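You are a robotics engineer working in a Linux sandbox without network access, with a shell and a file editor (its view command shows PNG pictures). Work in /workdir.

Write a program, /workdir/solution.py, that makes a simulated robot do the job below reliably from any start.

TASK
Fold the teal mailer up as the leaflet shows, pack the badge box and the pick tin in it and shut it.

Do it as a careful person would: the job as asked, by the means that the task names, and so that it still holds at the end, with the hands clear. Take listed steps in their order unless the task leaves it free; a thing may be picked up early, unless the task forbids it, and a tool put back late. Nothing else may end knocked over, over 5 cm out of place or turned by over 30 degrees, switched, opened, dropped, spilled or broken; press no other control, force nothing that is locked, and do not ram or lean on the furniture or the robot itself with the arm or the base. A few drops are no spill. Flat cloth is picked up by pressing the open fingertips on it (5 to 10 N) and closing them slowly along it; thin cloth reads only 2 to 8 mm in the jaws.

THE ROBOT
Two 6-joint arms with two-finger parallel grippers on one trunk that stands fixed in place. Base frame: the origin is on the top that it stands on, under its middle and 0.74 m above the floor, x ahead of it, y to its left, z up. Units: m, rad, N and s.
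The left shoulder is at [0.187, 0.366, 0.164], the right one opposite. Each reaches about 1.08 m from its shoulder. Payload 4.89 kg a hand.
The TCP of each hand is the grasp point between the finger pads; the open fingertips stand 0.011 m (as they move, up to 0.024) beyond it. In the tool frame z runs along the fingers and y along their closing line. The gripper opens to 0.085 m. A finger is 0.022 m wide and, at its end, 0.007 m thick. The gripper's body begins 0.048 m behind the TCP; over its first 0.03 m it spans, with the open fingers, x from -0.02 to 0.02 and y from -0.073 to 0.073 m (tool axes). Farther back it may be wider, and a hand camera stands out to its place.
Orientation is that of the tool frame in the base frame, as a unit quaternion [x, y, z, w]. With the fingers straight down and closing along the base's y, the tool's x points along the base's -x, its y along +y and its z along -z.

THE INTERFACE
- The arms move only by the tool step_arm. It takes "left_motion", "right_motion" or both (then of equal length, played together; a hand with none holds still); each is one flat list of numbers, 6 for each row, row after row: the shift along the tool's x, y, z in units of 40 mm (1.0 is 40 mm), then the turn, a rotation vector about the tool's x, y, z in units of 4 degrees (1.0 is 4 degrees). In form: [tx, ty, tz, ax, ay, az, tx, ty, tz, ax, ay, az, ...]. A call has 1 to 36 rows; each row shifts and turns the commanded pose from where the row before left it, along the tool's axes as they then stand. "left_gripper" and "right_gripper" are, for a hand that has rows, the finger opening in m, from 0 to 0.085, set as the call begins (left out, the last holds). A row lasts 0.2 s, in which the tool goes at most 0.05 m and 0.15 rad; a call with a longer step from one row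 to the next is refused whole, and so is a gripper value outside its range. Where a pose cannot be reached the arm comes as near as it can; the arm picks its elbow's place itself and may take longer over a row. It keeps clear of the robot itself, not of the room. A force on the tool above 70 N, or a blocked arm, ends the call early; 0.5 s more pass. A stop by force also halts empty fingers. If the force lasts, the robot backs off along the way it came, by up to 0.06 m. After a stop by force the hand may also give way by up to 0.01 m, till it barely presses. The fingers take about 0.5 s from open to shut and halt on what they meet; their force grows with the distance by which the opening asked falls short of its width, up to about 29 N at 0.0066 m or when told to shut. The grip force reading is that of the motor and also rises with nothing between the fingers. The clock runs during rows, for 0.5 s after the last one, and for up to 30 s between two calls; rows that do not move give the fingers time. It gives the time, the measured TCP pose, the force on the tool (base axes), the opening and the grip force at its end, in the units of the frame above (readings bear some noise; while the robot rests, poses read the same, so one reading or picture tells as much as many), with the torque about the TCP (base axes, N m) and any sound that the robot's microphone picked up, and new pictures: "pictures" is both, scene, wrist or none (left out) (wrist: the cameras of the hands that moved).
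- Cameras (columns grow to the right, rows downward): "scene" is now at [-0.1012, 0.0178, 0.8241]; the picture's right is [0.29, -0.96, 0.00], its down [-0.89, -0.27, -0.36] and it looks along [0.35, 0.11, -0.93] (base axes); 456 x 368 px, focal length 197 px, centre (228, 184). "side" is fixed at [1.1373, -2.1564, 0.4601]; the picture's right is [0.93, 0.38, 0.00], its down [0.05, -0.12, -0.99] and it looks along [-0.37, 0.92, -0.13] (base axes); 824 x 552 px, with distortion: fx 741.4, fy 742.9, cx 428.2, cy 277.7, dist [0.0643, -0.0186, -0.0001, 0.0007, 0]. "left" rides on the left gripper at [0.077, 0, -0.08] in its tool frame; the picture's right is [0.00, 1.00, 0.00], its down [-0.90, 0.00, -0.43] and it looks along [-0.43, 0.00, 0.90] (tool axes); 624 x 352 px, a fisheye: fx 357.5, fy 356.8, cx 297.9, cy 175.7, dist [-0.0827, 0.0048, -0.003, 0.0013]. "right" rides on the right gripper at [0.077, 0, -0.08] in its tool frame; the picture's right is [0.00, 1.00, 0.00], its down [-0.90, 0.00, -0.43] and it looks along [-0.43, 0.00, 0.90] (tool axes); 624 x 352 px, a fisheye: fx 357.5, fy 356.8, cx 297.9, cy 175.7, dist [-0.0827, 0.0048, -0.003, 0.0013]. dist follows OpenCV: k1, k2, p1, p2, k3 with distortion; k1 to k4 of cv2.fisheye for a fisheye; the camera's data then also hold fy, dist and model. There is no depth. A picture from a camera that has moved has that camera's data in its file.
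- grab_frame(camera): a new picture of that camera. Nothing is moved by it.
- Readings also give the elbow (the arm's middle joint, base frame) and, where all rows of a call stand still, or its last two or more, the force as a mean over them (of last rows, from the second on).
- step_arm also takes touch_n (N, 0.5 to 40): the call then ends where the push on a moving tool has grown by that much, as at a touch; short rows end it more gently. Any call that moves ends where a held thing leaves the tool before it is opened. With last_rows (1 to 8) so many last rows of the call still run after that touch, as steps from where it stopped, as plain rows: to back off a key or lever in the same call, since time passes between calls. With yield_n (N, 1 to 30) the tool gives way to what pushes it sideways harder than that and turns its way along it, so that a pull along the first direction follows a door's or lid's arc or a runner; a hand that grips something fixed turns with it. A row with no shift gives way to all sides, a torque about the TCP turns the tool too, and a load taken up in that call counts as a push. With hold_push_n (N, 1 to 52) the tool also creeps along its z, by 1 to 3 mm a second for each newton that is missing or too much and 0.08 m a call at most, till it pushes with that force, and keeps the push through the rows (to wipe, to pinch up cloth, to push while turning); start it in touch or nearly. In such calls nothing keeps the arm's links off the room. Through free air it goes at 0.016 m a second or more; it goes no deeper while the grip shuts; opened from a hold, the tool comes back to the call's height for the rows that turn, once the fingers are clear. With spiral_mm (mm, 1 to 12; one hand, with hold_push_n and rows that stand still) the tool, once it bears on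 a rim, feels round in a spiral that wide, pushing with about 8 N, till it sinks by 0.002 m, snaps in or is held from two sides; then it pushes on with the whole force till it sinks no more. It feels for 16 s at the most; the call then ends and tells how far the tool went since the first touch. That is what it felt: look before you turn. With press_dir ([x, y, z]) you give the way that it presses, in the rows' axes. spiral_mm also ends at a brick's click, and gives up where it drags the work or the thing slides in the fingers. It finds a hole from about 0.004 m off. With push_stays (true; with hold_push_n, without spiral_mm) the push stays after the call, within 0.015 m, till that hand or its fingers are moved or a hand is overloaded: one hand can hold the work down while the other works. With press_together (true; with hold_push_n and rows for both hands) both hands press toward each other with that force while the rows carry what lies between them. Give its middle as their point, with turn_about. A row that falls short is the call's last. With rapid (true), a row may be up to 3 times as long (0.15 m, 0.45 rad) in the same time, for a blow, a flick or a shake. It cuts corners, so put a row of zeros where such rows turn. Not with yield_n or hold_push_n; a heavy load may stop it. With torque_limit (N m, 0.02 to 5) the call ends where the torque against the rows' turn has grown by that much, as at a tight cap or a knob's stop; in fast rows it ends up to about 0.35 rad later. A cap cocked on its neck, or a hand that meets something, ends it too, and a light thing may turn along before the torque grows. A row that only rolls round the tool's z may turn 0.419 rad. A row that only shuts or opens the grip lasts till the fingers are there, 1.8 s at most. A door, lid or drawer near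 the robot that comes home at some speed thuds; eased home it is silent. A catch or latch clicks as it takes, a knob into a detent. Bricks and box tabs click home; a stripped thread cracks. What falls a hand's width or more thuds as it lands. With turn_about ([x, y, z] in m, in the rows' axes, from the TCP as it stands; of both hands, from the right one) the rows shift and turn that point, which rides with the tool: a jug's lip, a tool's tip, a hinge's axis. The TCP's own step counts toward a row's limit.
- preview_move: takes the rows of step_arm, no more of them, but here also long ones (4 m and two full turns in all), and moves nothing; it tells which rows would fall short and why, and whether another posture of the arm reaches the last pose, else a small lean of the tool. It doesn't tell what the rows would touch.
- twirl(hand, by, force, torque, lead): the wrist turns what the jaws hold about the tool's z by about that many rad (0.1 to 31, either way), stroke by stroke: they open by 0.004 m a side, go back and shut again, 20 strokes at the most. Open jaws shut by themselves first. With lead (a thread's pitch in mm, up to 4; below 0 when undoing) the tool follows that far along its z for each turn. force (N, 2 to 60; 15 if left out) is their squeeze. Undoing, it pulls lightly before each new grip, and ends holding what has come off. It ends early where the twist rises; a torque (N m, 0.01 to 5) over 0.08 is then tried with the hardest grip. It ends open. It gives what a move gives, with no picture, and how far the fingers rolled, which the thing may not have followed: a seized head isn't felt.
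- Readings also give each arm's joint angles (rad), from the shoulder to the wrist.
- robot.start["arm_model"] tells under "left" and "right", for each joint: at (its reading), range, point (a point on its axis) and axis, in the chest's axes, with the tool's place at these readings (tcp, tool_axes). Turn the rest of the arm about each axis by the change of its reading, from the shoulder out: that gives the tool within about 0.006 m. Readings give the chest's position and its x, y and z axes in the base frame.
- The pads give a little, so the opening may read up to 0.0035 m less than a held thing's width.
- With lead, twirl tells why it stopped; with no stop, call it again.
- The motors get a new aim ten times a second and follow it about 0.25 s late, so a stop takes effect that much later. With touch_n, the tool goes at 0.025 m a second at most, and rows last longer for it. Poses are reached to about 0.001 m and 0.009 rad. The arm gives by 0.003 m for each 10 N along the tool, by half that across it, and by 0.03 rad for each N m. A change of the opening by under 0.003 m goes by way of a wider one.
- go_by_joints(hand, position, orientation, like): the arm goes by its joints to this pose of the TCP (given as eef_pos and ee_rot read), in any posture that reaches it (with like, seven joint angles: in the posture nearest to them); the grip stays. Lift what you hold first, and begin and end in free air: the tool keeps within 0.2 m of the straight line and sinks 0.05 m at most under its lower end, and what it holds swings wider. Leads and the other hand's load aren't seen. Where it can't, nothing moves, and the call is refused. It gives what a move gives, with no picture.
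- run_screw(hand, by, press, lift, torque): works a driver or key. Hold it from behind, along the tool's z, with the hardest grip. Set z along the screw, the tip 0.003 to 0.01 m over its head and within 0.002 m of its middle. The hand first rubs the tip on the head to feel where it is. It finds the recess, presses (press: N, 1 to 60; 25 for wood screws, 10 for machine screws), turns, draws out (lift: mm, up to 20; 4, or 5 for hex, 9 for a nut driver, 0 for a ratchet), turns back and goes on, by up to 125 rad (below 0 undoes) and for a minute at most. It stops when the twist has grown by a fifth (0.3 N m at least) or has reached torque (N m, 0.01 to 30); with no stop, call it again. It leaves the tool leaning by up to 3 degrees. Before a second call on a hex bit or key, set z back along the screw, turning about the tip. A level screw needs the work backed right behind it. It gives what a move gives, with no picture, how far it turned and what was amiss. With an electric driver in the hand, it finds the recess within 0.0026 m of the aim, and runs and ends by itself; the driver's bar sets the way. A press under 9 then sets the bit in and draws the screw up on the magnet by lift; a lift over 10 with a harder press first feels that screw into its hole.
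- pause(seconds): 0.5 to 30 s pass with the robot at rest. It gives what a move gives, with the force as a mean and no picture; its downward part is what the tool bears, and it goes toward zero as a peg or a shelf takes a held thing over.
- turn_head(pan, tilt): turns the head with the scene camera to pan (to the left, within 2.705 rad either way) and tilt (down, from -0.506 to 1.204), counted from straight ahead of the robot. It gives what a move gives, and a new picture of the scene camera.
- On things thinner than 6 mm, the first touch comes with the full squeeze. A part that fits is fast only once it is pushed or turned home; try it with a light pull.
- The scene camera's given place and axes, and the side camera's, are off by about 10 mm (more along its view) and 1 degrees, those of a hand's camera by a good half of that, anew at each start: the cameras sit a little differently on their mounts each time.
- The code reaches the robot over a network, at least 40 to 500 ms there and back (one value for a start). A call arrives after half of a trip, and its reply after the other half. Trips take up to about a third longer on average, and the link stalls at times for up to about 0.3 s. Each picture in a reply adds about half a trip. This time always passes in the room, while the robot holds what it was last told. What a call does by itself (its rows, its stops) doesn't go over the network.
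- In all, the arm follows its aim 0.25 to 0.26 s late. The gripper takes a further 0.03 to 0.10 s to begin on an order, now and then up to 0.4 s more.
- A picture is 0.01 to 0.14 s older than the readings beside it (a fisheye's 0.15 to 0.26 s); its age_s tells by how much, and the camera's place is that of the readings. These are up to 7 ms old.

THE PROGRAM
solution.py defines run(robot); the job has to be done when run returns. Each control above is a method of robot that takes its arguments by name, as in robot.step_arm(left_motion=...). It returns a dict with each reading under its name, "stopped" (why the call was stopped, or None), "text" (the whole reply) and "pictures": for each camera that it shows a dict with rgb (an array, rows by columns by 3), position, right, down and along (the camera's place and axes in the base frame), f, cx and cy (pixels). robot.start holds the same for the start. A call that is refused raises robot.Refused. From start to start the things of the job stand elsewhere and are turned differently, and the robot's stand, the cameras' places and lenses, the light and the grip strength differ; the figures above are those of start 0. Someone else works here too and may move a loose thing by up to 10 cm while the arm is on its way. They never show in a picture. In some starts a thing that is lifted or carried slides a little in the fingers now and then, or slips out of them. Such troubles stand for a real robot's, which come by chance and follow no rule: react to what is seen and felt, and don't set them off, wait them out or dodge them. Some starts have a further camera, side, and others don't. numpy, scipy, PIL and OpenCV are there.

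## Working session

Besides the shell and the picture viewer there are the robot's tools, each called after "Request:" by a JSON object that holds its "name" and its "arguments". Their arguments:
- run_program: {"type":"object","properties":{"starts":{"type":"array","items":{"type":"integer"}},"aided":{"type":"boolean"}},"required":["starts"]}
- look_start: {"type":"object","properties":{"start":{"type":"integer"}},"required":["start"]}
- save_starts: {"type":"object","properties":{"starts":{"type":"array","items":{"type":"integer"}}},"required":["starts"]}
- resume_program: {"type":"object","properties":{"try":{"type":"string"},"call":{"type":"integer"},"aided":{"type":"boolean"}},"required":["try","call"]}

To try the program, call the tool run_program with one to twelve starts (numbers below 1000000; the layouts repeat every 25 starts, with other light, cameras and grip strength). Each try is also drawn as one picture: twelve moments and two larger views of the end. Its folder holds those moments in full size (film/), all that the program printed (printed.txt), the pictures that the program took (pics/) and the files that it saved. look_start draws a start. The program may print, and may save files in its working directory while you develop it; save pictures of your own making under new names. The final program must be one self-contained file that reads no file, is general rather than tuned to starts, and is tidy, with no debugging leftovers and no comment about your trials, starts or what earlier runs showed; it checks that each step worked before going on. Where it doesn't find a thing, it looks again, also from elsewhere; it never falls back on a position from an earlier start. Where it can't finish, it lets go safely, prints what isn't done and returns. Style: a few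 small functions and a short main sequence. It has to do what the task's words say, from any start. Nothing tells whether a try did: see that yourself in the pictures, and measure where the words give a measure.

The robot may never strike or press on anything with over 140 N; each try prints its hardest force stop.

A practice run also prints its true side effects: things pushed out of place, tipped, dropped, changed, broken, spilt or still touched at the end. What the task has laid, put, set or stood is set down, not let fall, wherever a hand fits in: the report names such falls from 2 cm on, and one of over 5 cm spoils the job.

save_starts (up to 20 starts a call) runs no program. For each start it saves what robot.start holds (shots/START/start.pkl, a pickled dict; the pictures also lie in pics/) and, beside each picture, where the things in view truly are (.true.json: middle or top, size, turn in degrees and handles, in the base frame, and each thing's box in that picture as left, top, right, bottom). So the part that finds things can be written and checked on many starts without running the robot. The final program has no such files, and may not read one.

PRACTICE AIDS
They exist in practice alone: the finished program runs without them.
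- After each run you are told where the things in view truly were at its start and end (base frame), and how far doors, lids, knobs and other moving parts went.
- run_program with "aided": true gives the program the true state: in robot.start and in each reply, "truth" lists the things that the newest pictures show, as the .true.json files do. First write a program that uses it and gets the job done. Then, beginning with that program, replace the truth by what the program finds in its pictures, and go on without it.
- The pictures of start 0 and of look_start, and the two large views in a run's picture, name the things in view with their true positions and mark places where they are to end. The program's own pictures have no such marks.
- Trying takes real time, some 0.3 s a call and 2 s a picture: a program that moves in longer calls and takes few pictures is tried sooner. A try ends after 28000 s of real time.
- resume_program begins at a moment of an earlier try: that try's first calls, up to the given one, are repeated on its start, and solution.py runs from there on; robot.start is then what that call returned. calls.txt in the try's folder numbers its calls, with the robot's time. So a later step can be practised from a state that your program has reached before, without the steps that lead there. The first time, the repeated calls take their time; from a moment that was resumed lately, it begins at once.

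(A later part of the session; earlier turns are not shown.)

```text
truly, at the start (base frame, m): teal mailer middle [0.369, -0.093, 0.002], turned 24.0 degrees; badge box middle [0.153, -0.244, 0.009], turned -86.0 degrees; teal mailer inside top [0.368, -0.089, 0.003], turned 24.0 degrees; pick tin middle [0.486, 0.129, 0.008], turned 45.0 degrees; teal mailer right lid wing middle [0.387, 0.094, 0.002], turned to 0.0 degrees (shut 90.0, open 0.0); teal mailer right inner wall middle [0.531, -0.019, 0.002], turned to 0.0 degrees (shut 90.0, open 0.0); teal mailer right back ear middle [0.43, 0.023, 0.002], turned to 0.0 degrees (shut 90.0, open 0.0); teal mailer right wall top middle [0.502, -0.032, 0.002], turned to 0.0 degrees (shut 90.0, open 0.0); teal mailer right outer wall middle [0.472, -0.046, 0.002], turned to -0.0 degrees (shut 90.0, open 0.0); teal mailer front wall middle [0.403, -0.167, 0.002], turned to 0.0 degrees (shut 90.0, open 0.0); teal mailer right front ear middle [0.496, -0.123, 0.002], turned to -0.0 degrees (shut 90.0, open 0.0); teal mailer left front ear middle [0.309, -0.209, 0.002], turned to -0.0 degrees (shut 90.0, open 0.0); teal mailer lid middle [0.302, 0.055, 0.002], turned to -0.0 degrees (shut 90.0, open 0.0); teal mailer back wall middle [0.335, -0.018, 0.002], turned to -0.0 degrees (shut 90.0, open 0.0); teal mailer tuck flap middle [0.27, 0.125, 0.002], turned to -0.0 degrees (shut 90.0, open 0.0); leaflet middle [0.182, 0.252, 0.133], turned 52.0 degrees
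truly, at the end (base frame, m): teal mailer middle [0.429, -0.09, 0.054], turned 129.0 degrees; badge box middle [0.148, -0.244, 0.009], turned -80.0 degrees; teal mailer inside top [0.428, -0.091, 0.05], turned 129.0 degrees; pick tin middle [0.486, 0.129, 0.008], turned 45.0 degrees; teal mailer front wall middle [0.41, -0.105, 0.111], turned to 85.5 degrees (shut 90.0, open 0.0); teal mailer left front ear middle [0.459, -0.171, 0.088], turned to 84.4 degrees (shut 90.0, open 0.0); teal mailer right front ear middle [0.358, -0.044, 0.088], turned to 89.4 degrees (shut 90.0, open 0.0); teal mailer right wall top middle [0.333, -0.064, 0.059], turned to 93.8 degrees (shut 90.0, open 0.0); teal mailer tuck flap middle [0.28, -0.209, 0.007], turned to 10.2 degrees (shut 90.0, open 0.0); teal mailer right inner wall middle [0.358, -0.049, 0.056], turned to 85.5 degrees (shut 90.0, open 0.0); teal mailer right outer wall middle [0.354, -0.043, 0.056], turned to 89.5 degrees (shut 90.0, open 0.0); teal mailer lid middle [0.34, -0.161, 0.002], turned to 0.4 degrees (shut 90.0, open 0.0); teal mailer left outer wall middle [0.5, -0.178, 0.054], turned to -2.4 degrees (shut 90.0, open 0.0); teal mailer left lid wing middle [0.398, -0.234, 0.002], turned to 0.8 degrees (shut 90.0, open 0.0); teal mailer left back ear middle [0.455, -0.175, 0.024], turned to 83.8 degrees (shut 90.0, open 0.0); teal mailer left inner wall middle [0.518, -0.234, 0.056], turned to 45.0 degrees (shut 90.0, open 0.0)
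truly, parts that move: teal mailer right lid wing turns from 90 (shut) to 0 (open) degrees: 0 at the start, -0.9 to 8.5 on the way, 0.6 at the end; teal mailer right inner wall turns from 90 (shut) to 0 (open) degrees: 0 at the start, 0 to 117.1 on the way, 85.5 at the end; teal mailer right back ear turns from 90 (shut) to 0 (open) degrees: 0 at the start, -28.1 to 157.7 on the way, 89.4 at the end; teal mailer right wall top turns from 90 (shut) to 0 (open) degrees: 0 at the start, -1.4 to 95.1 on the way, 93.8 at the end; teal mailer right outer wall turns from 90 (shut) to 0 (open) degrees: -0 at the start, -0.2 to 90.5 on the way, 89.5 at the end; teal mailer front wall turns from 90 (shut) to 0 (open) degrees: 0 at the start, 0 to 148.8 on the way, 85.5 at the end; teal mailer right front ear turns from 90 (shut) to 0 (open) degrees: -0 at the start, -28.3 to 163.3 on the way, 89.4 at the end; teal mailer left front ear turns from 90 (shut) to 0 (open) degrees: -0 at the start, -28.3 to 166.3 on the way, 84.4 at the end
survey 10 (0.370 -0.095 24) err(0.3 -2.0 0.2) leaflet (0.183 0.255 54) badge(0.148 -0.249 94) pick (0.481 0.123 45) pan (1 170) (-170 170) | cal 8 err(0.8 -0.2 0.2) (98 98 97 92 98 97 99 98)
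55 slide r65 -> 98% () err(1.0 -0.1 -0.1) (0.325 -0.117 -7)
73 tuck l35 -> 99% (64) err(1.1 0.3 -0.0) tuck=47
107 B l23 -> 97% (0) err(0.9 0.0 -0.1) B=86 tuck=13 eB+=-13 eB-=-14
138 F r13 -> 90% (43) err(1.0 -0.1 0.1) F=86 eF+=-11 eF-=-11
176 eB+ r25 [the right hand stopped: stopped in row 3 (right hand): the force on the tool changed by as much as was asked; ] -> 95% (26) err(0.6 0.4 0.1) eB+=-11
199 eB+ r28 -> 94% (20) err(0.4 0.2 0.0) eB+=82
221 eF+ r25 -> 88% (9) err(0.3 0.1 -0.4) eF+=6
244 eF+ r19 -> 94% (8) err(1.0 -0.0 -0.3) eF+=88
268 eF- l6 -> 92% (7) err(1.2 -0.0 -0.0) eF+87/62 eF-85/88 eF-=85
290 slide l38 -> 93% () err(1.0 0.5 0.1) eF+87/63 (0.406 -0.109 -30)
308 eB- r17 -> 87% (19) err(0.9 0.9 -0.1) eF+87/63 eB-=81
329 wall+ r14 -> 84% (9 15 33) err(1.0 0.5 -0.1) i+52/64 t+52/43 eF+87/81 F=80 B=83 eF+=87 eB+=83 o+=52 t+=52 i+=52
384 wall+ r13 -> 92% (90 2) err(0.5 0.6 0.2) eB-78/81 F=83 B=84 L+
430 wall- r5 [the right hand slid off the card] -> 92% (28 3 54) err(0.7 1.0 0.1) F=83 B=84 eF-=79 eB-=78 t-=16 i-=10
457 wall- r5 [the right hand stopped: stopped in row 4 (right hand): the force on the tool changed by as much as was asked; ] -> 88% (31 2 42) err(0.5 0.4 0.1) i-14/4 t-18/26 eF-80/88 F=83 B=84 eF-=80 eB-=81 o-=44 t-=18 i-=14
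481 slide l22 -> 87% () err(0.5 0.6 0.2) i-14/4 t-18/26 eF-80/88 (0.412 -0.082 -24)
497 wall- r4 [the right hand stopped: stopped in row 4 (right hand): the force on the tool changed by as much as was asked; ] -> 90% (29 3 27) err(0.8 0.8 0.1) i-15/4 t-18/26 eF-81/88 F=83 B=85 eF-=81 eB-=83 o-=45 t-=18 i-=15
523 wall- r6 [the right hand stopped: stopped in row 4 (right hand): the force on the tool changed by as much as was asked; ] -> 90% (42 2 27) err(0.2 1.3 0.1) i-15/4 t-17/26 eF-81/88 F=83 B=84 eF-=81 eB-=85 o-=47 t-=17 i-=15
548 slide l22 -> 87% () err(0.6 0.2 0.2) i-16/4 t-18/26 eF-81/88 (0.355 -0.035 7)
SOUND heard: thud
567 ? r19 NOFIT 3% (0 0 0) err(89.7 22.1 -122.1) eF-81/84 o-86/-2 t-41/8 i-66/45 NOFIT 1% (0 0 0) err(89.6 10.1 -122.0) eF-81/84 o-86/-2 i-66/45 t-41/8 B84/166 NOFIT 2% (0 0 0) err(89.6 10.1 -122.0) eF-81/84 o-86/-2 i-66/45 B84/166
Not done: wall- and what follows.
[the mailer could not be measured]
real 2178 sim 1500 calls 620

start 1024: the program ran to its end; ended at 1371 s after 600 calls; force stops 0; side effects: none; picture: runs/082_start1024/film.png
truly, at the start (base frame, m): teal mailer middle [0.194, 0.071, 0.002], turned 125.0 degrees; badge box middle [0.15, -0.263, 0.009], turned -165.0 degrees; teal mailer inside top [0.191, 0.069, 0.003], turned 125.0 degrees; pick tin middle [0.283, 0.316, 0.008], turned -57.0 degrees; teal mailer left inner wall middle [0.297, -0.075, 0.002], turned to 0.0 degrees (shut 90.0, open 0.0); teal mailer left front ear middle [0.32, 0.033, 0.002], turned to -0.0 degrees (shut 90.0, open 0.0); teal mailer left wall top middle [0.278, -0.048, 0.002], turned to 0.0 degrees (shut 90.0, open 0.0); teal mailer left outer wall middle [0.259, -0.021, 0.002], turned to -0.0 degrees (shut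 90.0, open 0.0)
truly, at the end (base frame, m): teal mailer middle [0.248, -0.136, 0.002], turned 94.0 degrees; badge box middle [0.231, -0.36, 0.009], turned 155.0 degrees; teal mailer inside top [0.244, -0.136, 0.003], turned 94.0 degrees; pick tin middle [0.283, 0.316, 0.008], turned -57.0 degrees; teal mailer tuck flap middle [0.287, -0.133, 0.132], turned to 46.9 degrees (shut 90.0, open 0.0); teal mailer lid middle [0.225, -0.137, 0.096], turned to 51.1 degrees (shut 90.0, open 0.0); teal mailer left lid wing middle [0.232, -0.231, 0.097], turned to -1.0 degrees (shut 90.0, open 0.0); teal mailer right lid wing middle [0.218, -0.044, 0.098], turned to -4.0 degrees (shut 90.0, open 0.0); teal mailer left wall top middle [0.254, -0.216, 0.06], turned to 91.2 degrees (shut 90.0, open 0.0); teal mailer front wall middle [0.3, -0.132, 0.031], turned to 91.3 degrees (shut 90.0, open 0.0); teal mailer left front ear middle [0.283, -0.214, 0.029], turned to 89.5 degrees (shut 90.0, open 0.0); teal mailer left inner wall middle [0.254, -0.212, 0.031], turned to 88.1 degrees (shut 90.0, open 0.0); teal mailer left outer wall middle [0.254, -0.219, 0.031], turned to 89.5 degrees (shut 90.0, open 0.0); teal mailer left back ear middle [0.221, -0.218, 0.032], turned to 89.4 degrees (shut 90.0, open 0.0); teal mailer right front ear middle [0.271, -0.054, 0.029], turned to 89.5 degrees (shut 90.0, open 0.0); teal mailer right inner wall middle [0.243, -0.06, 0.032], turned to 89.8 degrees (shut 90.0, open 0.0)
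truly, parts that move: teal mailer left inner wall turns from 90 (shut) to 0 (open) degrees: 0 at the start, 0 to 108.8 on the way, 88.1 at the end; teal mailer left front ear turns from 90 (shut) to 0 (open) degrees: -0 at the start, -29.3 to 165 on the way, 89.5 at the end; teal mailer left wall top turns from 90 (shut) to 0 (open) degrees: 0 at the start, -0.1 to 96 on the way, 91.2 at the end; teal mailer left outer wall turns from 90 (shut) to 0 (open) degrees: -0 at the start, -0.1 to 90.3 on the way, 89.5 at the end; teal mailer front wall turns from 90 (shut) to 0 (open) degrees: 0 at the start, 0 to 149.1 on the way, 91.3 at the end; teal mailer right front ear turns from 90 (shut) to 0 (open) degrees: -0 at the start, -29.3 to 156.4 on the way, 89.5 at the end; teal mailer right outer wall turns from 90 (shut) to 0 (open) degrees: -0 at the start, -0.2 to 90.5 on the way, 89.5 at the end; teal mailer back wall turns from 90 (shut) to 0 (open) degrees: -0 at the start, -0.1 to 148.6 on the way, 83.6 at the end
survey 10 (0.184 0.073 125) err(7.5 7.9 0.4) leaflet (-0.305 0.075 79) badge(0.145 -0.259 14) pick (0.279 0.323 135) pan (-170 170) (-170 170) | cal 8 err(-0.3 0.1 0.2) (97 98 96 95 98 94 98 98)
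54 slide l59 -> 98% () err(-0.0 0.4 0.1) (0.216 0.115 177)
71 tuck r25 -> 98% (64) err(0.4 0.4 0.2) tuck=48
105 B r23 -> 96% (0) err(-0.2 0.4 0.2) B=87 tuck=12 eB+=-14 eB-=-14
137 F l17 -> 80% (51) err(0.0 0.4 -0.1) F=87 eF+=-9 eF-=-11
168 eB- r25 -> 90% (16) err(0.3 0.6 0.1) eB-=78
190 eF- r15 -> 90% (3) err(0.4 0.7 0.1) -> 90% (7) err(0.1 0.7 0.1) eF-91/87 eF-=91
216 slide l35 -> 93% () err(-0.2 0.8 0.1) eF-91/87 (0.272 0.060 175)
233 eF+ l19 -> 90% (4) err(-0.5 0.7 0.1) eF+79/83 -> 91% (7) err(-0.6 0.6 0.1) eF+77/83 eF+=77
260 slide l68 -> 95% () err(-1.2 0.7 0.0) eF+79/82 (0.288 -0.132 108)
278 eB+ l14 -> 88% (27) err(-1.6 0.7 -0.0) eF+79/83 eB+=90
300 wall+ l16 -> 90% (13 3 25) err(-0.7 1.1 -0.1) i+80/57 t+43/55 eF+79/83 F=82 B=87 eF+=79 eB+=90 o+=51 t+=43 i+=80
351 wall+ l16 -> 92% (92 2) err(-0.8 1.3 0.4) eF-83/87 F=84 B=87 L+
393 wall- r38 -> 89% (9 15 28) err(-1.2 1.6 0.0) i-43/48 t-58/55 eF-83/87 F=83 B=86 eF-=83 eB-=79 o-=52 t-=58 i-=43
442 wall- r39 -> 94% (96 0) err(-0.5 0.9 0.3) F=85 B=86 L-
482 pack badge l (0.151 -0.266 11) to (0.230 -0.360 155) -> 95% () err(-0.7 1.6 0.2) packed 0 badge(-205 119 9 54 0) pick (448 -64 8 22 0)
514 slide l115 -> 95% () err(-0.9 0.9 0.3) (0.297 -0.104 91)
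530 ? badge l (0.231 -0.361 155) to box [the arms did not get to their places] NOFIT 0% () err(28.7 -51.4 -3.2) tuck13/47 lid1/51 F85/91 w+0/-4 B86/83 NOFIT 2% () err(29.0 -51.3 -3.1) lid1/51 w+0/-4 F85/91 NOFIT 1% () err(28.9 -51.4 -3.1) lid1/51 F85/91 tuck13/47 w+0/-4 packed 0 badge(-255 71 9 64 0) pick (420 8 8 32 0)
Not done: pack and what follows.
[the mailer could not be measured]
real 2044 sim 1370 calls 600

start 1106: the program ran to its end; ended at 3358 s after 1276 calls; force stops 0; side effects: none; picture: runs/082_start1106/film.png
truly, at the start (base frame, m): teal mailer middle [0.266, 0.124, 0.002], turned 79.0 degrees; badge box middle [0.267, -0.244, 0.009], turned -136.0 degrees; teal mailer inside top [0.262, 0.124, 0.003], turned 79.0 degrees; pick tin middle [0.204, 0.389, 0.008], turned -61.0 degrees; teal mailer left front ear middle [0.326, 0.008, 0.002], turned to -0.0 degrees (shut 90.0, open 0.0); teal mailer front wall middle [0.347, 0.109, 0.002], turned to 0.0 degrees (shut 90.0, open 0.0); teal mailer right front ear middle [0.365, 0.21, 0.002], turned to -0.0 degrees (shut 90.0, open 0.0); teal mailer left outer wall middle [0.245, 0.013, 0.002], turned to -0.0 degrees (shut 90.0, open 0.0); teal mailer left wall top middle [0.239, -0.02, 0.002], turned to 0.0 degrees (shut 90.0, open 0.0); teal mailer left inner wall middle [0.233, -0.051, 0.002], turned to 0.0 degrees (shut 90.0, open 0.0); teal mailer right outer wall middle [0.287, 0.235, 0.002], turned to -0.0 degrees (shut 90.0, open 0.0); teal mailer right wall top middle [0.294, 0.267, 0.002], turned to 0.0 degrees (shut 90.0, open 0.0); teal mailer left back ear middle [0.168, 0.038, 0.002], turned to 0.0 degrees (shut 90.0, open 0.0); teal mailer back wall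 middle [0.186, 0.139, 0.002], turned to -0.0 degrees (shut 90.0, open 0.0); teal mailer right inner wall middle [0.3, 0.299, 0.002], turned to 0.0 degrees (shut 90.0, open 0.0); teal mailer right back ear middle [0.206, 0.24, 0.002], turned to 0.0 degrees (shut 90.0, open 0.0)
truly, at the end (base frame, m): teal mailer middle [0.318, 0.141, 0.002], turned 67.0 degrees; badge box middle [0.326, 0.141, 0.012], turned -113.0 degrees; teal mailer inside top [0.314, 0.143, 0.003], turned 67.0 degrees; pick tin middle [0.204, 0.389, 0.008], turned -61.0 degrees; teal mailer tuck flap middle [0.26, 0.167, 0.187], turned to 10.7 degrees (shut 90.0, open 0.0); teal mailer left lid wing middle [0.224, 0.08, 0.111], turned to 0.4 degrees (shut 90.0, open 0.0); teal mailer right lid wing middle [0.299, 0.252, 0.111], turned to 0.2 degrees (shut 90.0, open 0.0); teal mailer left wall top middle [0.286, 0.068, 0.06], turned to 92.5 degrees (shut 90.0, open 0.0); teal mailer right wall top middle [0.35, 0.215, 0.06], turned to 94.2 degrees (shut 90.0, open 0.0); teal mailer left front ear middle [0.315, 0.055, 0.031], turned to 89.4 degrees (shut 90.0, open 0.0); teal mailer right front ear middle [0.379, 0.202, 0.031], turned to 89.4 degrees (shut 90.0, open 0.0); teal mailer lid middle [0.261, 0.166, 0.111], turned to -0.0 degrees (shut 90.0, open 0.0); teal mailer left outer wall middle [0.285, 0.065, 0.031], turned to 89.5 degrees (shut 90.0, open 0.0); teal mailer left inner wall middle [0.288, 0.071, 0.031], turned to 86.8 degrees (shut 90.0, open 0.0); teal mailer right outer wall middle [0.351, 0.218, 0.031], turned to 89.5 degrees (shut 90.0, open 0.0); teal mailer right inner wall middle [0.349, 0.211, 0.031], turned to 85.0 degrees (shut 90.0, open 0.0)
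truly, parts that move: teal mailer left front ear turns from 90 (shut) to 0 (open) degrees: -0 at the start, -28.5 to 163.8 on the way, 89.4 at the end; teal mailer front wall turns from 90 (shut) to 0 (open) degrees: 0 at the start, 0 to 148.9 on the way, 85.2 at the end; teal mailer right front ear turns from 90 (shut) to 0 (open) degrees: -0 at the start, -28.5 to 158.2 on the way, 89.4 at the end; teal mailer left outer wall turns from 90 (shut) to 0 (open) degrees: -0 at the start, -0.2 to 90.9 on the way, 89.5 at the end; teal mailer left wall top turns from 90 (shut) to 0 (open) degrees: 0 at the start, -1.1 to 95.5 on the way, 92.5 at the end; teal mailer left inner wall turns from 90 (shut) to 0 (open) degrees: 0 at the start, 0 to 101.5 on the way, 86.8 at the end; teal mailer right outer wall turns from 90 (shut) to 0 (open) degrees: -0 at the start, -0.2 to 90.4 on the way, 89.5 at the end; teal mailer right wall top turns from 90 (shut) to 0 (open) degrees: 0 at the start, 0 to 95.1 on the way, 94.2 at the end
 99 98 98 99)
55 tuck l23 -> 98% (64) err(0.9 -0.1 0.0) tuck=45
92 B l23 -> 98% (0) err(0.4 -0.6 0.1) B=86 tuck=13 eB+=-12 eB-=-12
126 F r28 -> 97% (94) err(0.0 0.0 -0.2) F=86 eF+=-10 eF-=-10
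164 eF+ l8 -> 97% (9) err(-0.1 0.0 -0.1) tuck15/10 eF+80/83 eF+=80
187 eF- r13 -> 98% (8) err(0.4 -0.0 0.1) tuck14/10 eF-=84
209 slide l90 -> 97% () err(0.4 0.1 0.2) (0.311 0.139 65)
227 eB+ l29 -> 97% (23) err(-0.0 0.2 0.2) eF+80/83 eB+=78
250 eB- r27 -> 85% (23) err(1.2 -0.1 0.1) eB-80/83 eB-=80
274 wall+ l16 -> 96% (98 2) err(0.4 0.7 0.3) F=82 B=83 L+
331 wall- r30 -> 96% (102 0) err(0.7 0.0 0.1) tuck14/11 F=85 B=85 L-
380 pack badge l (0.271 -0.239 44) to box -> 89% () err(0.5 0.6 0.1) packed 1 badge(2 -8 12 0 0) pick (182 202 8 52 0)
412 pack pick  r (0.206 0.388 120) to (0.330 0.440 130) [the pick tin is not where the hand can pick it up] -> 88% () err(0.7 0.2 0.1) packed 1 badge(2 -8 12 0 0) pick (182 202 8 52 0)
506 pack pick  r (0.205 0.389 120) to (0.320 0.350 159) [the pick tin is not where the hand can pick it up] -> 88% () err(0.5 0.6 0.1) packed 1 badge(2 -8 12 0 0) pick (182 202 8 52 0)
604 pack pick  r (0.205 0.389 117) to (0.320 0.340 140) [the pick tin is not where the hand can pick it up] -> 89% () err(0.6 0.3 0.1) packed 1 badge(2 -8 12 0 0) pick (182 202 8 52 0)
698 pack pick  r (0.205 0.389 119) to (0.330 0.430 123) [the pick tin is not where the hand can pick it up] -> 88% () err(0.5 0.6 0.1) packed 1 badge(2 -8 12 0 0) pick (182 202 8 52 0)
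795 pack pick  r (0.205 0.389 117) to (0.330 0.440 118) [the pick tin is not where the hand can pick it up] -> 87% () err(0.6 0.5 0.1) packed 1 badge(2 -8 12 0 0) pick (182 202 8 52 0)
893 pack pick  r (0.204 0.389 117) to (0.340 0.350 154) [the pick tin is not where the hand can pick it up] -> 89% () err(0.3 0.6 0.1) packed 1 badge(3 -8 12 0 0) pick (182 202 8 52 0)
989 pack pick  r (0.204 0.390 119) to (0.340 0.440 98) [the pick tin is not where the hand can pick it up] -> 89% () err(0.6 0.6 0.1) packed 1 badge(2 -8 12 0 0) pick (182 202 8 52 0)
1083 pack pick  r (0.204 0.389 119) to (0.300 0.440 159) [the pick tin is not where the hand can pick it up] -> 90% () err(0.2 0.3 0.1) packed 1 badge(3 -8 12 0 0) pick (182 202 8 52 0)
1179 pack pick  r (0.205 0.389 117) to (0.320 0.340 24) [the pick tin is not where the hand can pick it up] -> 89% () err(0.4 0.3 0.1) packed 1 badge(2 -8 12 0 0) pick (182 202 8 52 0)
Not done: pack and what follows.
[the step 'pack' does not succeed]
real 4499 sim 3358 calls 1276

start 1213: the program ran to its end; ended at 1268 s after 632 calls; force stops 0; side effects: none; picture: runs/082_start1213/film.png
truly, at the start (base frame, m): teal mailer middle [0.24, -0.003, 0.002], turned 72.0 degrees; badge box middle [0.128, -0.264, 0.009], turned -136.0 degrees; teal mailer inside top [0.236, -0.001, 0.003], turned 72.0 degrees; pick tin middle [0.158, 0.272, 0.008], turned 39.0 degrees; teal mailer right front ear middle [0.349, 0.071, 0.002], turned to -0.0 degrees (shut 90.0, open 0.0); teal mailer right inner wall middle [0.295, 0.167, 0.002], turned to 0.0 degrees (shut 90.0, open 0.0); teal mailer right wall top middle [0.285, 0.136, 0.002], turned to 0.0 degrees (shut 90.0, open 0.0); teal mailer right outer wall middle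 [0.275, 0.105, 0.002], turned to -0.0 degrees (shut 90.0, open 0.0); teal mailer front wall middle [0.318, -0.028, 0.002], turned to 0.0 degrees (shut 90.0, open 0.0)
truly, at the end (base frame, m): teal mailer middle [0.306, -0.005, 0.002], turned 90.0 degrees; badge box middle [0.313, -0.003, 0.012], turned -90.0 degrees; teal mailer inside top [0.302, -0.005, 0.003], turned 90.0 degrees; pick tin middle [0.313, -0.003, 0.028], turned 90.0 degrees; teal mailer left wall top middle [0.306, -0.085, 0.06], turned to 93.1 degrees (shut 90.0, open 0.0); teal mailer right wall top middle [0.305, 0.076, 0.06], turned to 92.3 degrees (shut 90.0, open 0.0); teal mailer left front ear middle [0.338, -0.085, 0.031], turned to 89.4 degrees (shut 90.0, open 0.0); teal mailer right front ear middle [0.337, 0.076, 0.031], turned to 89.4 degrees (shut 90.0, open 0.0); teal mailer left lid wing middle [0.305, -0.074, 0.037], turned to 96.6 degrees (shut 90.0, open 0.0); teal mailer right lid wing middle [0.305, 0.066, 0.037], turned to 93.7 degrees (shut 90.0, open 0.0); teal mailer left outer wall middle [0.306, -0.088, 0.031], turned to 89.5 degrees (shut 90.0, open 0.0); teal mailer right outer wall middle [0.305, 0.079, 0.031], turned to 89.5 degrees (shut 90.0, open 0.0); teal mailer left inner wall middle [0.306, -0.081, 0.031], turned to 86.2 degrees (shut 90.0, open 0.0); teal mailer lid middle [0.305, -0.005, 0.058], turned to 91.3 degrees (shut 90.0, open 0.0); teal mailer right inner wall middle [0.305, 0.072, 0.031], turned to 87.0 degrees (shut 90.0, open 0.0); teal mailer front wall middle [0.361, -0.004, 0.031], turned to 85.6 degrees (shut 90.0, open 0.0)
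truly, parts that move: teal mailer right front ear turns from 90 (shut) to 0 (open) degrees: -0 at the start, -27.8 to 167.4 on the way, 89.4 at the end; teal mailer right inner wall turns from 90 (shut) to 0 (open) degrees: 0 at the start, 0 to 111.4 on the way, 87 at the end; teal mailer right wall top turns from 90 (shut) to 0 (open) degrees: 0 at the start, -0.2 to 93.1 on the way, 92.3 at the end; teal mailer right outer wall turns from 90 (shut) to 0 (open) degrees: -0 at the start, -0.2 to 90.5 on the way, 89.5 at the end; teal mailer front wall turns from 90 (shut) to 0 (open) degrees: 0 at the start, 0 to 148.7 on the way, 85.6 at the end; teal mailer right back ear turns from 90 (shut) to 0 (open) degrees: 0 at the start, -27.8 to 153.1 on the way, 89.5 at the end; teal mailer back wall turns from 90 (shut) to 0 (open) degrees: -0 at the start, -0.1 to 148.4 on the way, 91.3 at the end; teal mailer left front ear turns from 90 (shut) to 0 (open) degrees: -0 at the start, -27.8 to 162.1 on the way, 89.4 at the end
survey 10 (0.237 0.002 71) err(3.6 4.2 -0.9) leaflet (-0.250 0.080 107) badge(0.140 -0.264 45) pick (0.163 0.273 45) pan (-170 170) (-170 170) | cal 8 err(0.7 -0.3 0.0) (98 98 98 97 97 98 98 98)
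53 slide l44 -> 97% () err(1.2 -0.4 -0.2) (0.285 0.014 54)
72 tuck l33 -> 98% (64) err(0.6 -0.3 -0.3) tuck=42
104 B l13 -> 98% (0) err(1.3 -0.3 0.1) B=86 tuck=14 eB+=-13 eB-=-13
135 F r41 -> 97% (92) err(1.6 0.0 0.1) F=86 eF+=-11 eF-=-9
176 eB+ l38 -> 86% (23) err(1.4 0.1 0.1) tuck15/11 eB+=78
197 eF+ l16 -> 96% (9) err(1.5 0.1 -0.1) tuck14/11 eF+=83
220 eF- r41 -> 96% (8) err(1.4 -0.2 0.0) eF-82/85 eF-=82
242 slide l116 -> 96% () err(0.6 -0.9 0.1) eF-81/85 (0.295 0.006 113)
259 eB- r27 -> 93% (21) err(0.7 -1.2 0.1) eF-80/76 eB-=77
281 wall- r16 -> 93% (8 15 34) err(1.4 -0.9 -0.2) eF-80/85 eB-77/80 F=80 B=82 eF-=80 eB-=77 o-=53 t-=46 i-=62
333 wall- r16 -> 96% (98 2) err(0.7 -0.0 -0.5) tuck15/12 F=84 B=84 L-
376 eF+ l14 -> 98% (5) err(0.9 -0.2 -0.5) eF+87/92 eF+=87
399 slide l115 -> 96% () err(1.1 0.2 -0.5) eF+87/92 (0.301 -0.002 91)
417 wall+ l28 -> 96% (102 0) err(0.8 -0.1 -0.2) F=85 B=84 L+
463 pack badge l (0.140 -0.264 45) to box -> 87% () err(0.8 0.2 -0.2) packed 1 badge(1 -7 12 0 0) pick (278 139 8 -52 0)
498 pack pick  r (0.161 0.272 39) to box -> 88% () err(1.0 0.3 -0.3) packed 2 badge(1 -7 12 0 0) pick (-0 -7 28 0 0)
530 w+ l66 -> 89% (37) err(1.1 0.1 -0.2) w+=93
554 w- r64 -> 89% (35) err(1.1 -0.3 -0.4) w-=97
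579 bend r52 -> 85% (76) err(1.1 -0.5 -0.2) tuck=59
603 shut r31 -> 95% (42 0) err(1.0 -0.3 -0.0) lid=91 tuck=88
The mailer is folded, packed and shut.
real 2009 sim 1267 calls 632
```

```bash
cd /workdir; wc -l kin.py rig.py model.py moves.py eyes.py table.py plan.py job.py dev.py; cat job.py
```

```text
   53 kin.py
  280 rig.py
   79 model.py
  475 moves.py
  196 eyes.py
  117 table.py
  152 plan.py
  300 job.py
  122 dev.py
 1774 total
OWN_LINKS = [i for i in range(len(LINK_RADII)) if i not in (7, 8, 12)]
SURVEY = [((0.58, 0.25), 180), ((0.22, 0.12), 30), ((0.22, 0.45), 0), ((0.50, 0.55), 120), ((0.05, 0.20), -20)]
TRIES = {"slide": 14, "pack": 10}


class Lookout(Rig):
    """The robot, and what its hand cameras have shown of the mailer and of the things around it."""

    def __init__(self, robot):
        super().__init__(robot)
        self.fix, self.table, self.shape, self.items = np.zeros(12), None, None, {}

    def obstacles(self, but=None):
        """Points on the mailer and on everything else, but for one item."""
        clutter = self.table.clutter({name: frame for name, frame in self.items.items() if name != but})
        return np.vstack([clutter, self.shape.frame.point(surface(self.shape.angles))])

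    def view(self, hand):
        links = np.vstack([self.links(hand)[OWN_LINKS], self.links(opposite(hand)), POST])
        radii, fix = np.r_[LINK_RADII[OWN_LINKS], LINK_RADII, POST_RADII], self.fix.reshape(2, 6)[HANDS.index(hand)]
        return View(self.robot.grab_frame(camera=hand)["pictures"][hand], fix, links, radii)

    def views(self, hands=HANDS):
        self.pause(0.5)
        return [self.view(hand) for hand in hands]

    def vantage(self, hand, others, target, azimuth, lean, distance):
        """The clear viewpoint nearest to a wanted one: how far off it is, its pose, and the arm's links there."""
        arm, offs = self.arms[hand], np.array(list(itertools.product(range(-180, 180, 15), (0, -15, 15, -30), (0, 0.09))))
        poses = [viewpoint(target, azimuth + a, lean + b, distance + c) for a, b, c in offs]
        q = np.nan_to_num(arm.joints(*map(np.array, zip(*poses))))
        cost = abs(offs) @ [1, 1.2, 200] + 25 * q[:, 0] + 5e3 * np.maximum(0.028 - self.room(hand, q, OPEN, others), 0)
        return cost.min(), poses[cost.argmin()], capsules(arm, q[cost.argmin()], OPEN)

    def watch(self, *wishes):
        """Pictures by both hands, from as near to two wanted viewpoints as they can get."""
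        def choice(first, second, one, two):
            cost, pose, links = self.vantage(first, self.drawn_up(second), *one)
            more, other, _ = self.vantage(second, links, *two)
            return cost + more, {first: (pose, OPEN), second: (other, OPEN)}

        choices = [choice(*hands, *order) for hands in (HANDS, HANDS[::-1]) for order in (wishes, wishes[::-1])]
        for _, goals in sorted(choices, key=lambda choice: choice[0]):
            with suppress(Stuck):
                self.arrange(goals)
                break
        return self.views()

    def watch_from(self, azimuths, target, lean, distance):
        self.things = self.obstacles()
        return self.watch(*((target, azimuth, lean, distance) for azimuth in azimuths))

    def glance(self, hand):
        """Pictures all round a raised wrist, taken without swinging the shoulder into what is not yet seen."""
        arm, views = self.arms[hand], []
        q = arm.joints(*self.aim[hand])
        for wrist, roll in ((65, np.degrees(q[5])), (50, np.copysign(145, q[5])), (50, -np.copysign(145, q[5]))):
            goal = np.r_[q[0], np.radians([0, 65, wrist, 90, roll])]
            if self.travel(hand, np.linspace(q, goal, 120), posed(arm, goal), OPEN):
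                raise Stuck(f"the {hand} arm cannot be raised")
            q, views = goal, views + self.views([hand])
        return views

    def survey(self):
        """Find the table, the leaflet, the flat blank and the items."""
        seen = {hand: self.glance(hand) for hand in HANDS}
        tall, above = Table(*seen.values()).tall, GRID[::5, ::5].reshape(-1, 3) + 0.27 * UP
        away = np.all([np.hypot(*(above - arm.base).T[:2]) > 0.34 for arm in self.arms.values()], 0)
        self.things = np.vstack([tall, above[away]])
        self.fence(tall)
        for number, ((x, y), azimuth) in enumerate(SURVEY):
            views = self.watch(*((np.array([x, side * y, 0]), side * azimuth, -3, 0.62) for side in (1, -1)))
            seen = {hand: seen[hand] + [view] for hand, view in zip(HANDS, views)}
            if number and self.take_stock(seen):
                return
        raise Stuck("the mailer and the two items were not all found")

    def take_stock(self, seen):
        self.table, views = Table(*seen.values()), sum(seen.values(), [])
        guess = Frame(*self.table.tealest[:2], 0), dict.fromkeys(CREASES, 0)
        self.shape = Shape(*guess).sought(views, np.arange(-0.12, 0.121, 0.015), np.arange(0, 360, 8)).refined(views)
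        for name in ITEMS:
            places = (item_in(view, name, self.table, np.array([0.3, 0, 0]), 0.8) for view in views[::-1])
            place = next(filter(None, places), None)
            self.items |= {name: place} if place else {}
        self.table.forget(self.items.values())
        self.fence(self.table.tall)
        return len(self.items) == len(ITEMS) and sum(self.shape.matches(view, 8)[3].sum() for view in views) > 300

    def calibrate(self):
        """Learn how the cameras sit on the hands, from the flat blank seen from all sides."""
        for _ in range(3):
            views = []
            for azimuth, lean, distance in ((45, -10, 0.45), (135, 15, 0.33), (90, -10, 0.33), (0, 15, 0.45)):
                target = self.shape.frame.point((0, 50, 0)) + 0.08 * heading(X, azimuth + np.copysign(75, lean), Y)
                views += self.watch_from((azimuth, azimuth + 180), target, lean, distance)
            self.shape = self.shape.sought(views[-2:], np.arange(-0.12, 0.121, 0.012), np.arange(-40, 41, 5))
            self.shape = self.shape.refined(views).refined(views, fix=self.fix)
            if all(self.shape.shows_in([view], 0.8) for view in views):
                return
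        raise Stuck("the blank could not be measured")

    def look(self, expected=None, changed=()):
        """Measure how the mailer lies and is folded, given how it should by now and which creases were worked."""
        guesses, views, seen = [self.shape] + [expected] * bool(expected), [], False
        self.shape = guesses[-1]
        for lean, turn, distance in ((26, 0, 0.45), (12, 50, 0.48), (26, -50, 0.42)):
            frame, angles = self.shape.frame, self.shape.angles
            target = frame.point((surface(angles).mean(0) + surface(angles, changed or PANELS).mean(0)) / 2)
            views = views * seen + self.watch_from(frame.yaw + turn - np.array([133, 47]), target, lean, distance)
            seen = self.measure(views, guesses, changed)
            if seen and all(self.shape.evidence(views, name) > 4 for name in changed[:1] if name != "back"):
                break
        if not seen:
            raise Stuck("the mailer could not be measured")
        self.items |= {name: place for name, last in self.items.items() for view in views
                       if (place := item_in(view, name, self.table, last.origin, 0.18))}

    def measure(self, views, guesses, changed):
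        for moved in (False, True):
            if moved:
                guesses = [guess.sought(views, np.arange(-0.132, 0.133, 0.012), np.arange(-40, 41, 5)) for guess in guesses]
            shape = max((guess.fitted(views, changed) for guess in guesses), key=lambda shape: shape.score(views))
            if shape.shows_in(views, 0.7):
                self.shape = shape
                return True
        return False

    def search(self, name, centre):
        """Where an item lies near a point, looked for from straight above; or None."""
        for azimuth, distance, radius in ((90, 0.42, 0.2), (0, 0.55, 0.35), (45, 0.65, 0.7)):
            for view in self.watch_from((azimuth, azimuth + 180), centre * [1, 1, 0], -15, distance):
                place = item_in(view, name, self.table, centre, radius)
                if place:
                    return place
        return None


class Job(Lookout):
    """Folds, packs and shuts the mailer, step by step from what the cameras show."""

    def __init__(self, robot):
        super().__init__(robot)
        self.done, self.packed, self.tabs, self.setbacks = [], [], {1: 0, -1: 0}, 0

    def play(self, hand, stroke, frame):
        how, way = dict(stroke.how), stroke.way(frame)
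        settle, feel, dwell, carry, relative = (how.pop(key, False) for key in ("settle", "feel", "dwell", "carry", "relative"))
        if relative:
            self.aim[hand] = way[0]
        if "press_dir" in how:
            how["press_dir"] = (how["press_dir"] @ stroke.poses[0][1]).tolist()
        for _ in range(4):
            why = self.follow(hand, way, stroke.gap, **how)
            if carry or "held thing" not in (why or ""):
                break
            way = way[np.argmin([np.linalg.norm(p - self.aim[hand][0]) for p, _ in way]):]
        if feel is not None and feel != bool(why):
            raise Stuck(f"the {hand} hand stopped: {why}" if why else f"the {hand} hand felt nothing")
        if relative and np.linalg.norm(self.pose(hand)[0] - way[-1][0]) > 0.015:
            raise Stuck(f"the {hand} hand slid off the card")
        if settle:
            self.settle(hand)
        if dwell:
            self.pause(dwell)

    def hover(self, goals):
        self.arrange(goals)
        for hand in goals:
            self.settle(hand)

    def steady(self, views):
        return self.shape.stays_in(views)

    def perform(self, move):
        """Carry out a move on the mailer, with the other hand holding it down or waiting aside."""
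        frame, self.things = self.shape.frame, self.obstacles()
        _, hand, plan, pose = move.cast(self.arms, frame, self.table.clutter(self.items))
        other, hold = opposite(hand), move.holds and hold_strokes(*pose)
        self.hover({hand: plan[0].start(frame), other: hold[0].start(frame) if hold else (pose, self.gap[other])})
        if not self.steady(self.views([hand, other] if hold else [hand])):
            raise Stuck("the mailer has been moved")
        for stroke in hold or ():
            self.play(other, stroke, frame)
        for stroke in plan:
            self.play(hand, stroke, frame)
        if hold:
            self.follow(other, hold[0].way(frame)[:1], step=0.03)
            self.aim[other] = self.pose(other)

    def recover(self, why):
        """Set down what is carried, let go and lift both hands clear."""
        print("Breaking off:", why)
        if self.laden and self.holds(self.laden):
            p, R = self.aim[self.laden]
            self.follow(self.laden, [(p * [1, 1, 0] + 0.018 * UP, R)], touch_n=5)
        self.laden = None
        for hand in sorted(HANDS, key=lambda hand: np.linalg.norm(self.force(hand)) > 30):
            self.aim[hand] = p, R = self.pose(hand)
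            if self.last[hand + "_finger_gap"] > self.gap[hand] + 0.0012:
                self.wait(hand, 3, min(self.last[hand + "_finger_gap"] + 0.016, OPEN))
            if p[2] < 0.3:
                self.follow(hand, [(p + UP * np.clip(0.16 - p[2], 0.03, 0.09), R)], step=0.015)

    def reach_for(self, name, move, hand):
        """Hover over an item until it lies where the hand expects it. Returns the strokes that pick it up."""
        for _ in range(4):
            place, self.things = self.items[name], self.obstacles(name)
            plan = move.cast(self.arms, place, self.things, [hand])[2]
            if plan is None:
                break
            self.hover({hand: plan[0].start(place)})
            seen = item_in(*self.views([hand]), name, self.table, place.origin, 0.1) or self.search(name, place.origin)
            if seen is None:
                break
            self.items[name] = Frame(*seen.origin[:2], place.yaw + (seen.yaw - place.yaw + 90) % 180 - 90)
            if np.linalg.norm(self.aim[hand][0] - plan[0].start(self.items[name])[0][0]) < 0.02:
                return plan
        raise Stuck(f"the {name} is not where the hand can pick it up")

    def holds(self, hand):
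        return 0.002 < self.last[hand + "_finger_gap"] - self.gap[hand] < 0.013

    def carry(self, name, hand, pick, put, goal):
        """Pick an item up and set it down at a goal."""
        for stroke in self.reach_for(name, pick, hand):
            self.laden = hand if "carry" in stroke.how else None
            self.play(hand, stroke, self.items[name])
        plan = put.cast(self.arms, goal, self.table.tall, [hand])[2]
        if self.holds(hand):
            self.hover({hand: plan[0].start(goal)})
        if not self.holds(hand):
            raise Stuck(f"the {name} has slipped out of the fingers")
        for stroke in plan:
            self.play(hand, stroke, goal)
        self.laden = None

    def pack(self, planner):
        """Take the next item toward the box, and see where it then lies."""
        name, floor = min(self.items), 3 + sum(ITEMS[name][2] for name in self.packed)
        hand, pick, put, goal = planner.transfer(name, floor, self.random)
        try:
            self.carry(name, hand, pick, put, goal)
            place = item_in(*self.views([hand]), name, self.table, goal.origin, 0.1, floor * (goal is planner.frame))
        except Stuck as why:
            place = self.recover(why)
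        self.items[name] = place or self.search(name, self.aim[hand][0])
        if self.items[name] is None:
            del self.items[name]
            raise Stuck(f"the {name} cannot be found")
        self.look()
        if (abs(self.shape.frame.local(self.items[name].origin)[:2]) < [50, 32]).all():
            self.packed.append(name)
            del self.items[name]

    def work(self, move, goal, gives):
        """Carry out a move that should take the mailer to a goal or fold it, and see what came of it."""
        clicks = self.clicks
        try:
            self.perform(move)
            self.setbacks = 0
        except Stuck as why:
            self.recover(why)
            self.setbacks += 1
        for side in (1, -1):
            if "top" + mark(side) in gives:
                looked_square = sum(self.shape.angles[name + mark(side)] for name in WALL) > 255
                self.tabs[side] += self.clicks - clicks + (looked_square and not self.setbacks)
                if self.tabs[side] < 2:
                    gives = {name + mark(side): angle for name, angle in zip(WALL, (86, 41, 66))}
        angles = self.shape.angles | gives
        self.look(Shape(goal, angles), [name for name in gives if name in loose(angles) and gives[name] > 15])

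    def advance(self):
        """Do the next step, or slide the mailer to where it can be done. Returns which it was."""
        frame = self.shape.frame
        planner = Planner(self.arms, self.table, self.items, frame, self.shape.angles)
        steps = planner.prospects(frame, 0.0015)
        if not steps or self.setbacks % 3 == 2 or list(steps) == ["tuck"] and not self.done:
            self.work(*planner.relocation(self.random), {})
            return "slide"
        step = next(iter(steps))
        if step == "pack":
            self.pack(planner)
        else:
            self.work(steps[step][0], frame, RECIPES[step][1])
        return step

    def run(self):
        try:
            self.survey()
            self.calibrate()
            while pending(self.shape.angles, self.items):
                if self.done and self.done.count(self.done[-1]) >= TRIES.get(self.done[-1], 6):
                    raise Stuck(f"the step '{self.done[-1]}' does not succeed")
                self.done.append(self.advance())
            print("The mailer is folded, packed and shut.")
        except (Stuck, self.robot.Refused) as why:
            self.recover(why)
            print("Not done:", ", ".join(pending(self.shape.angles, self.items)) if self.shape else "all", "and what follows.")
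```

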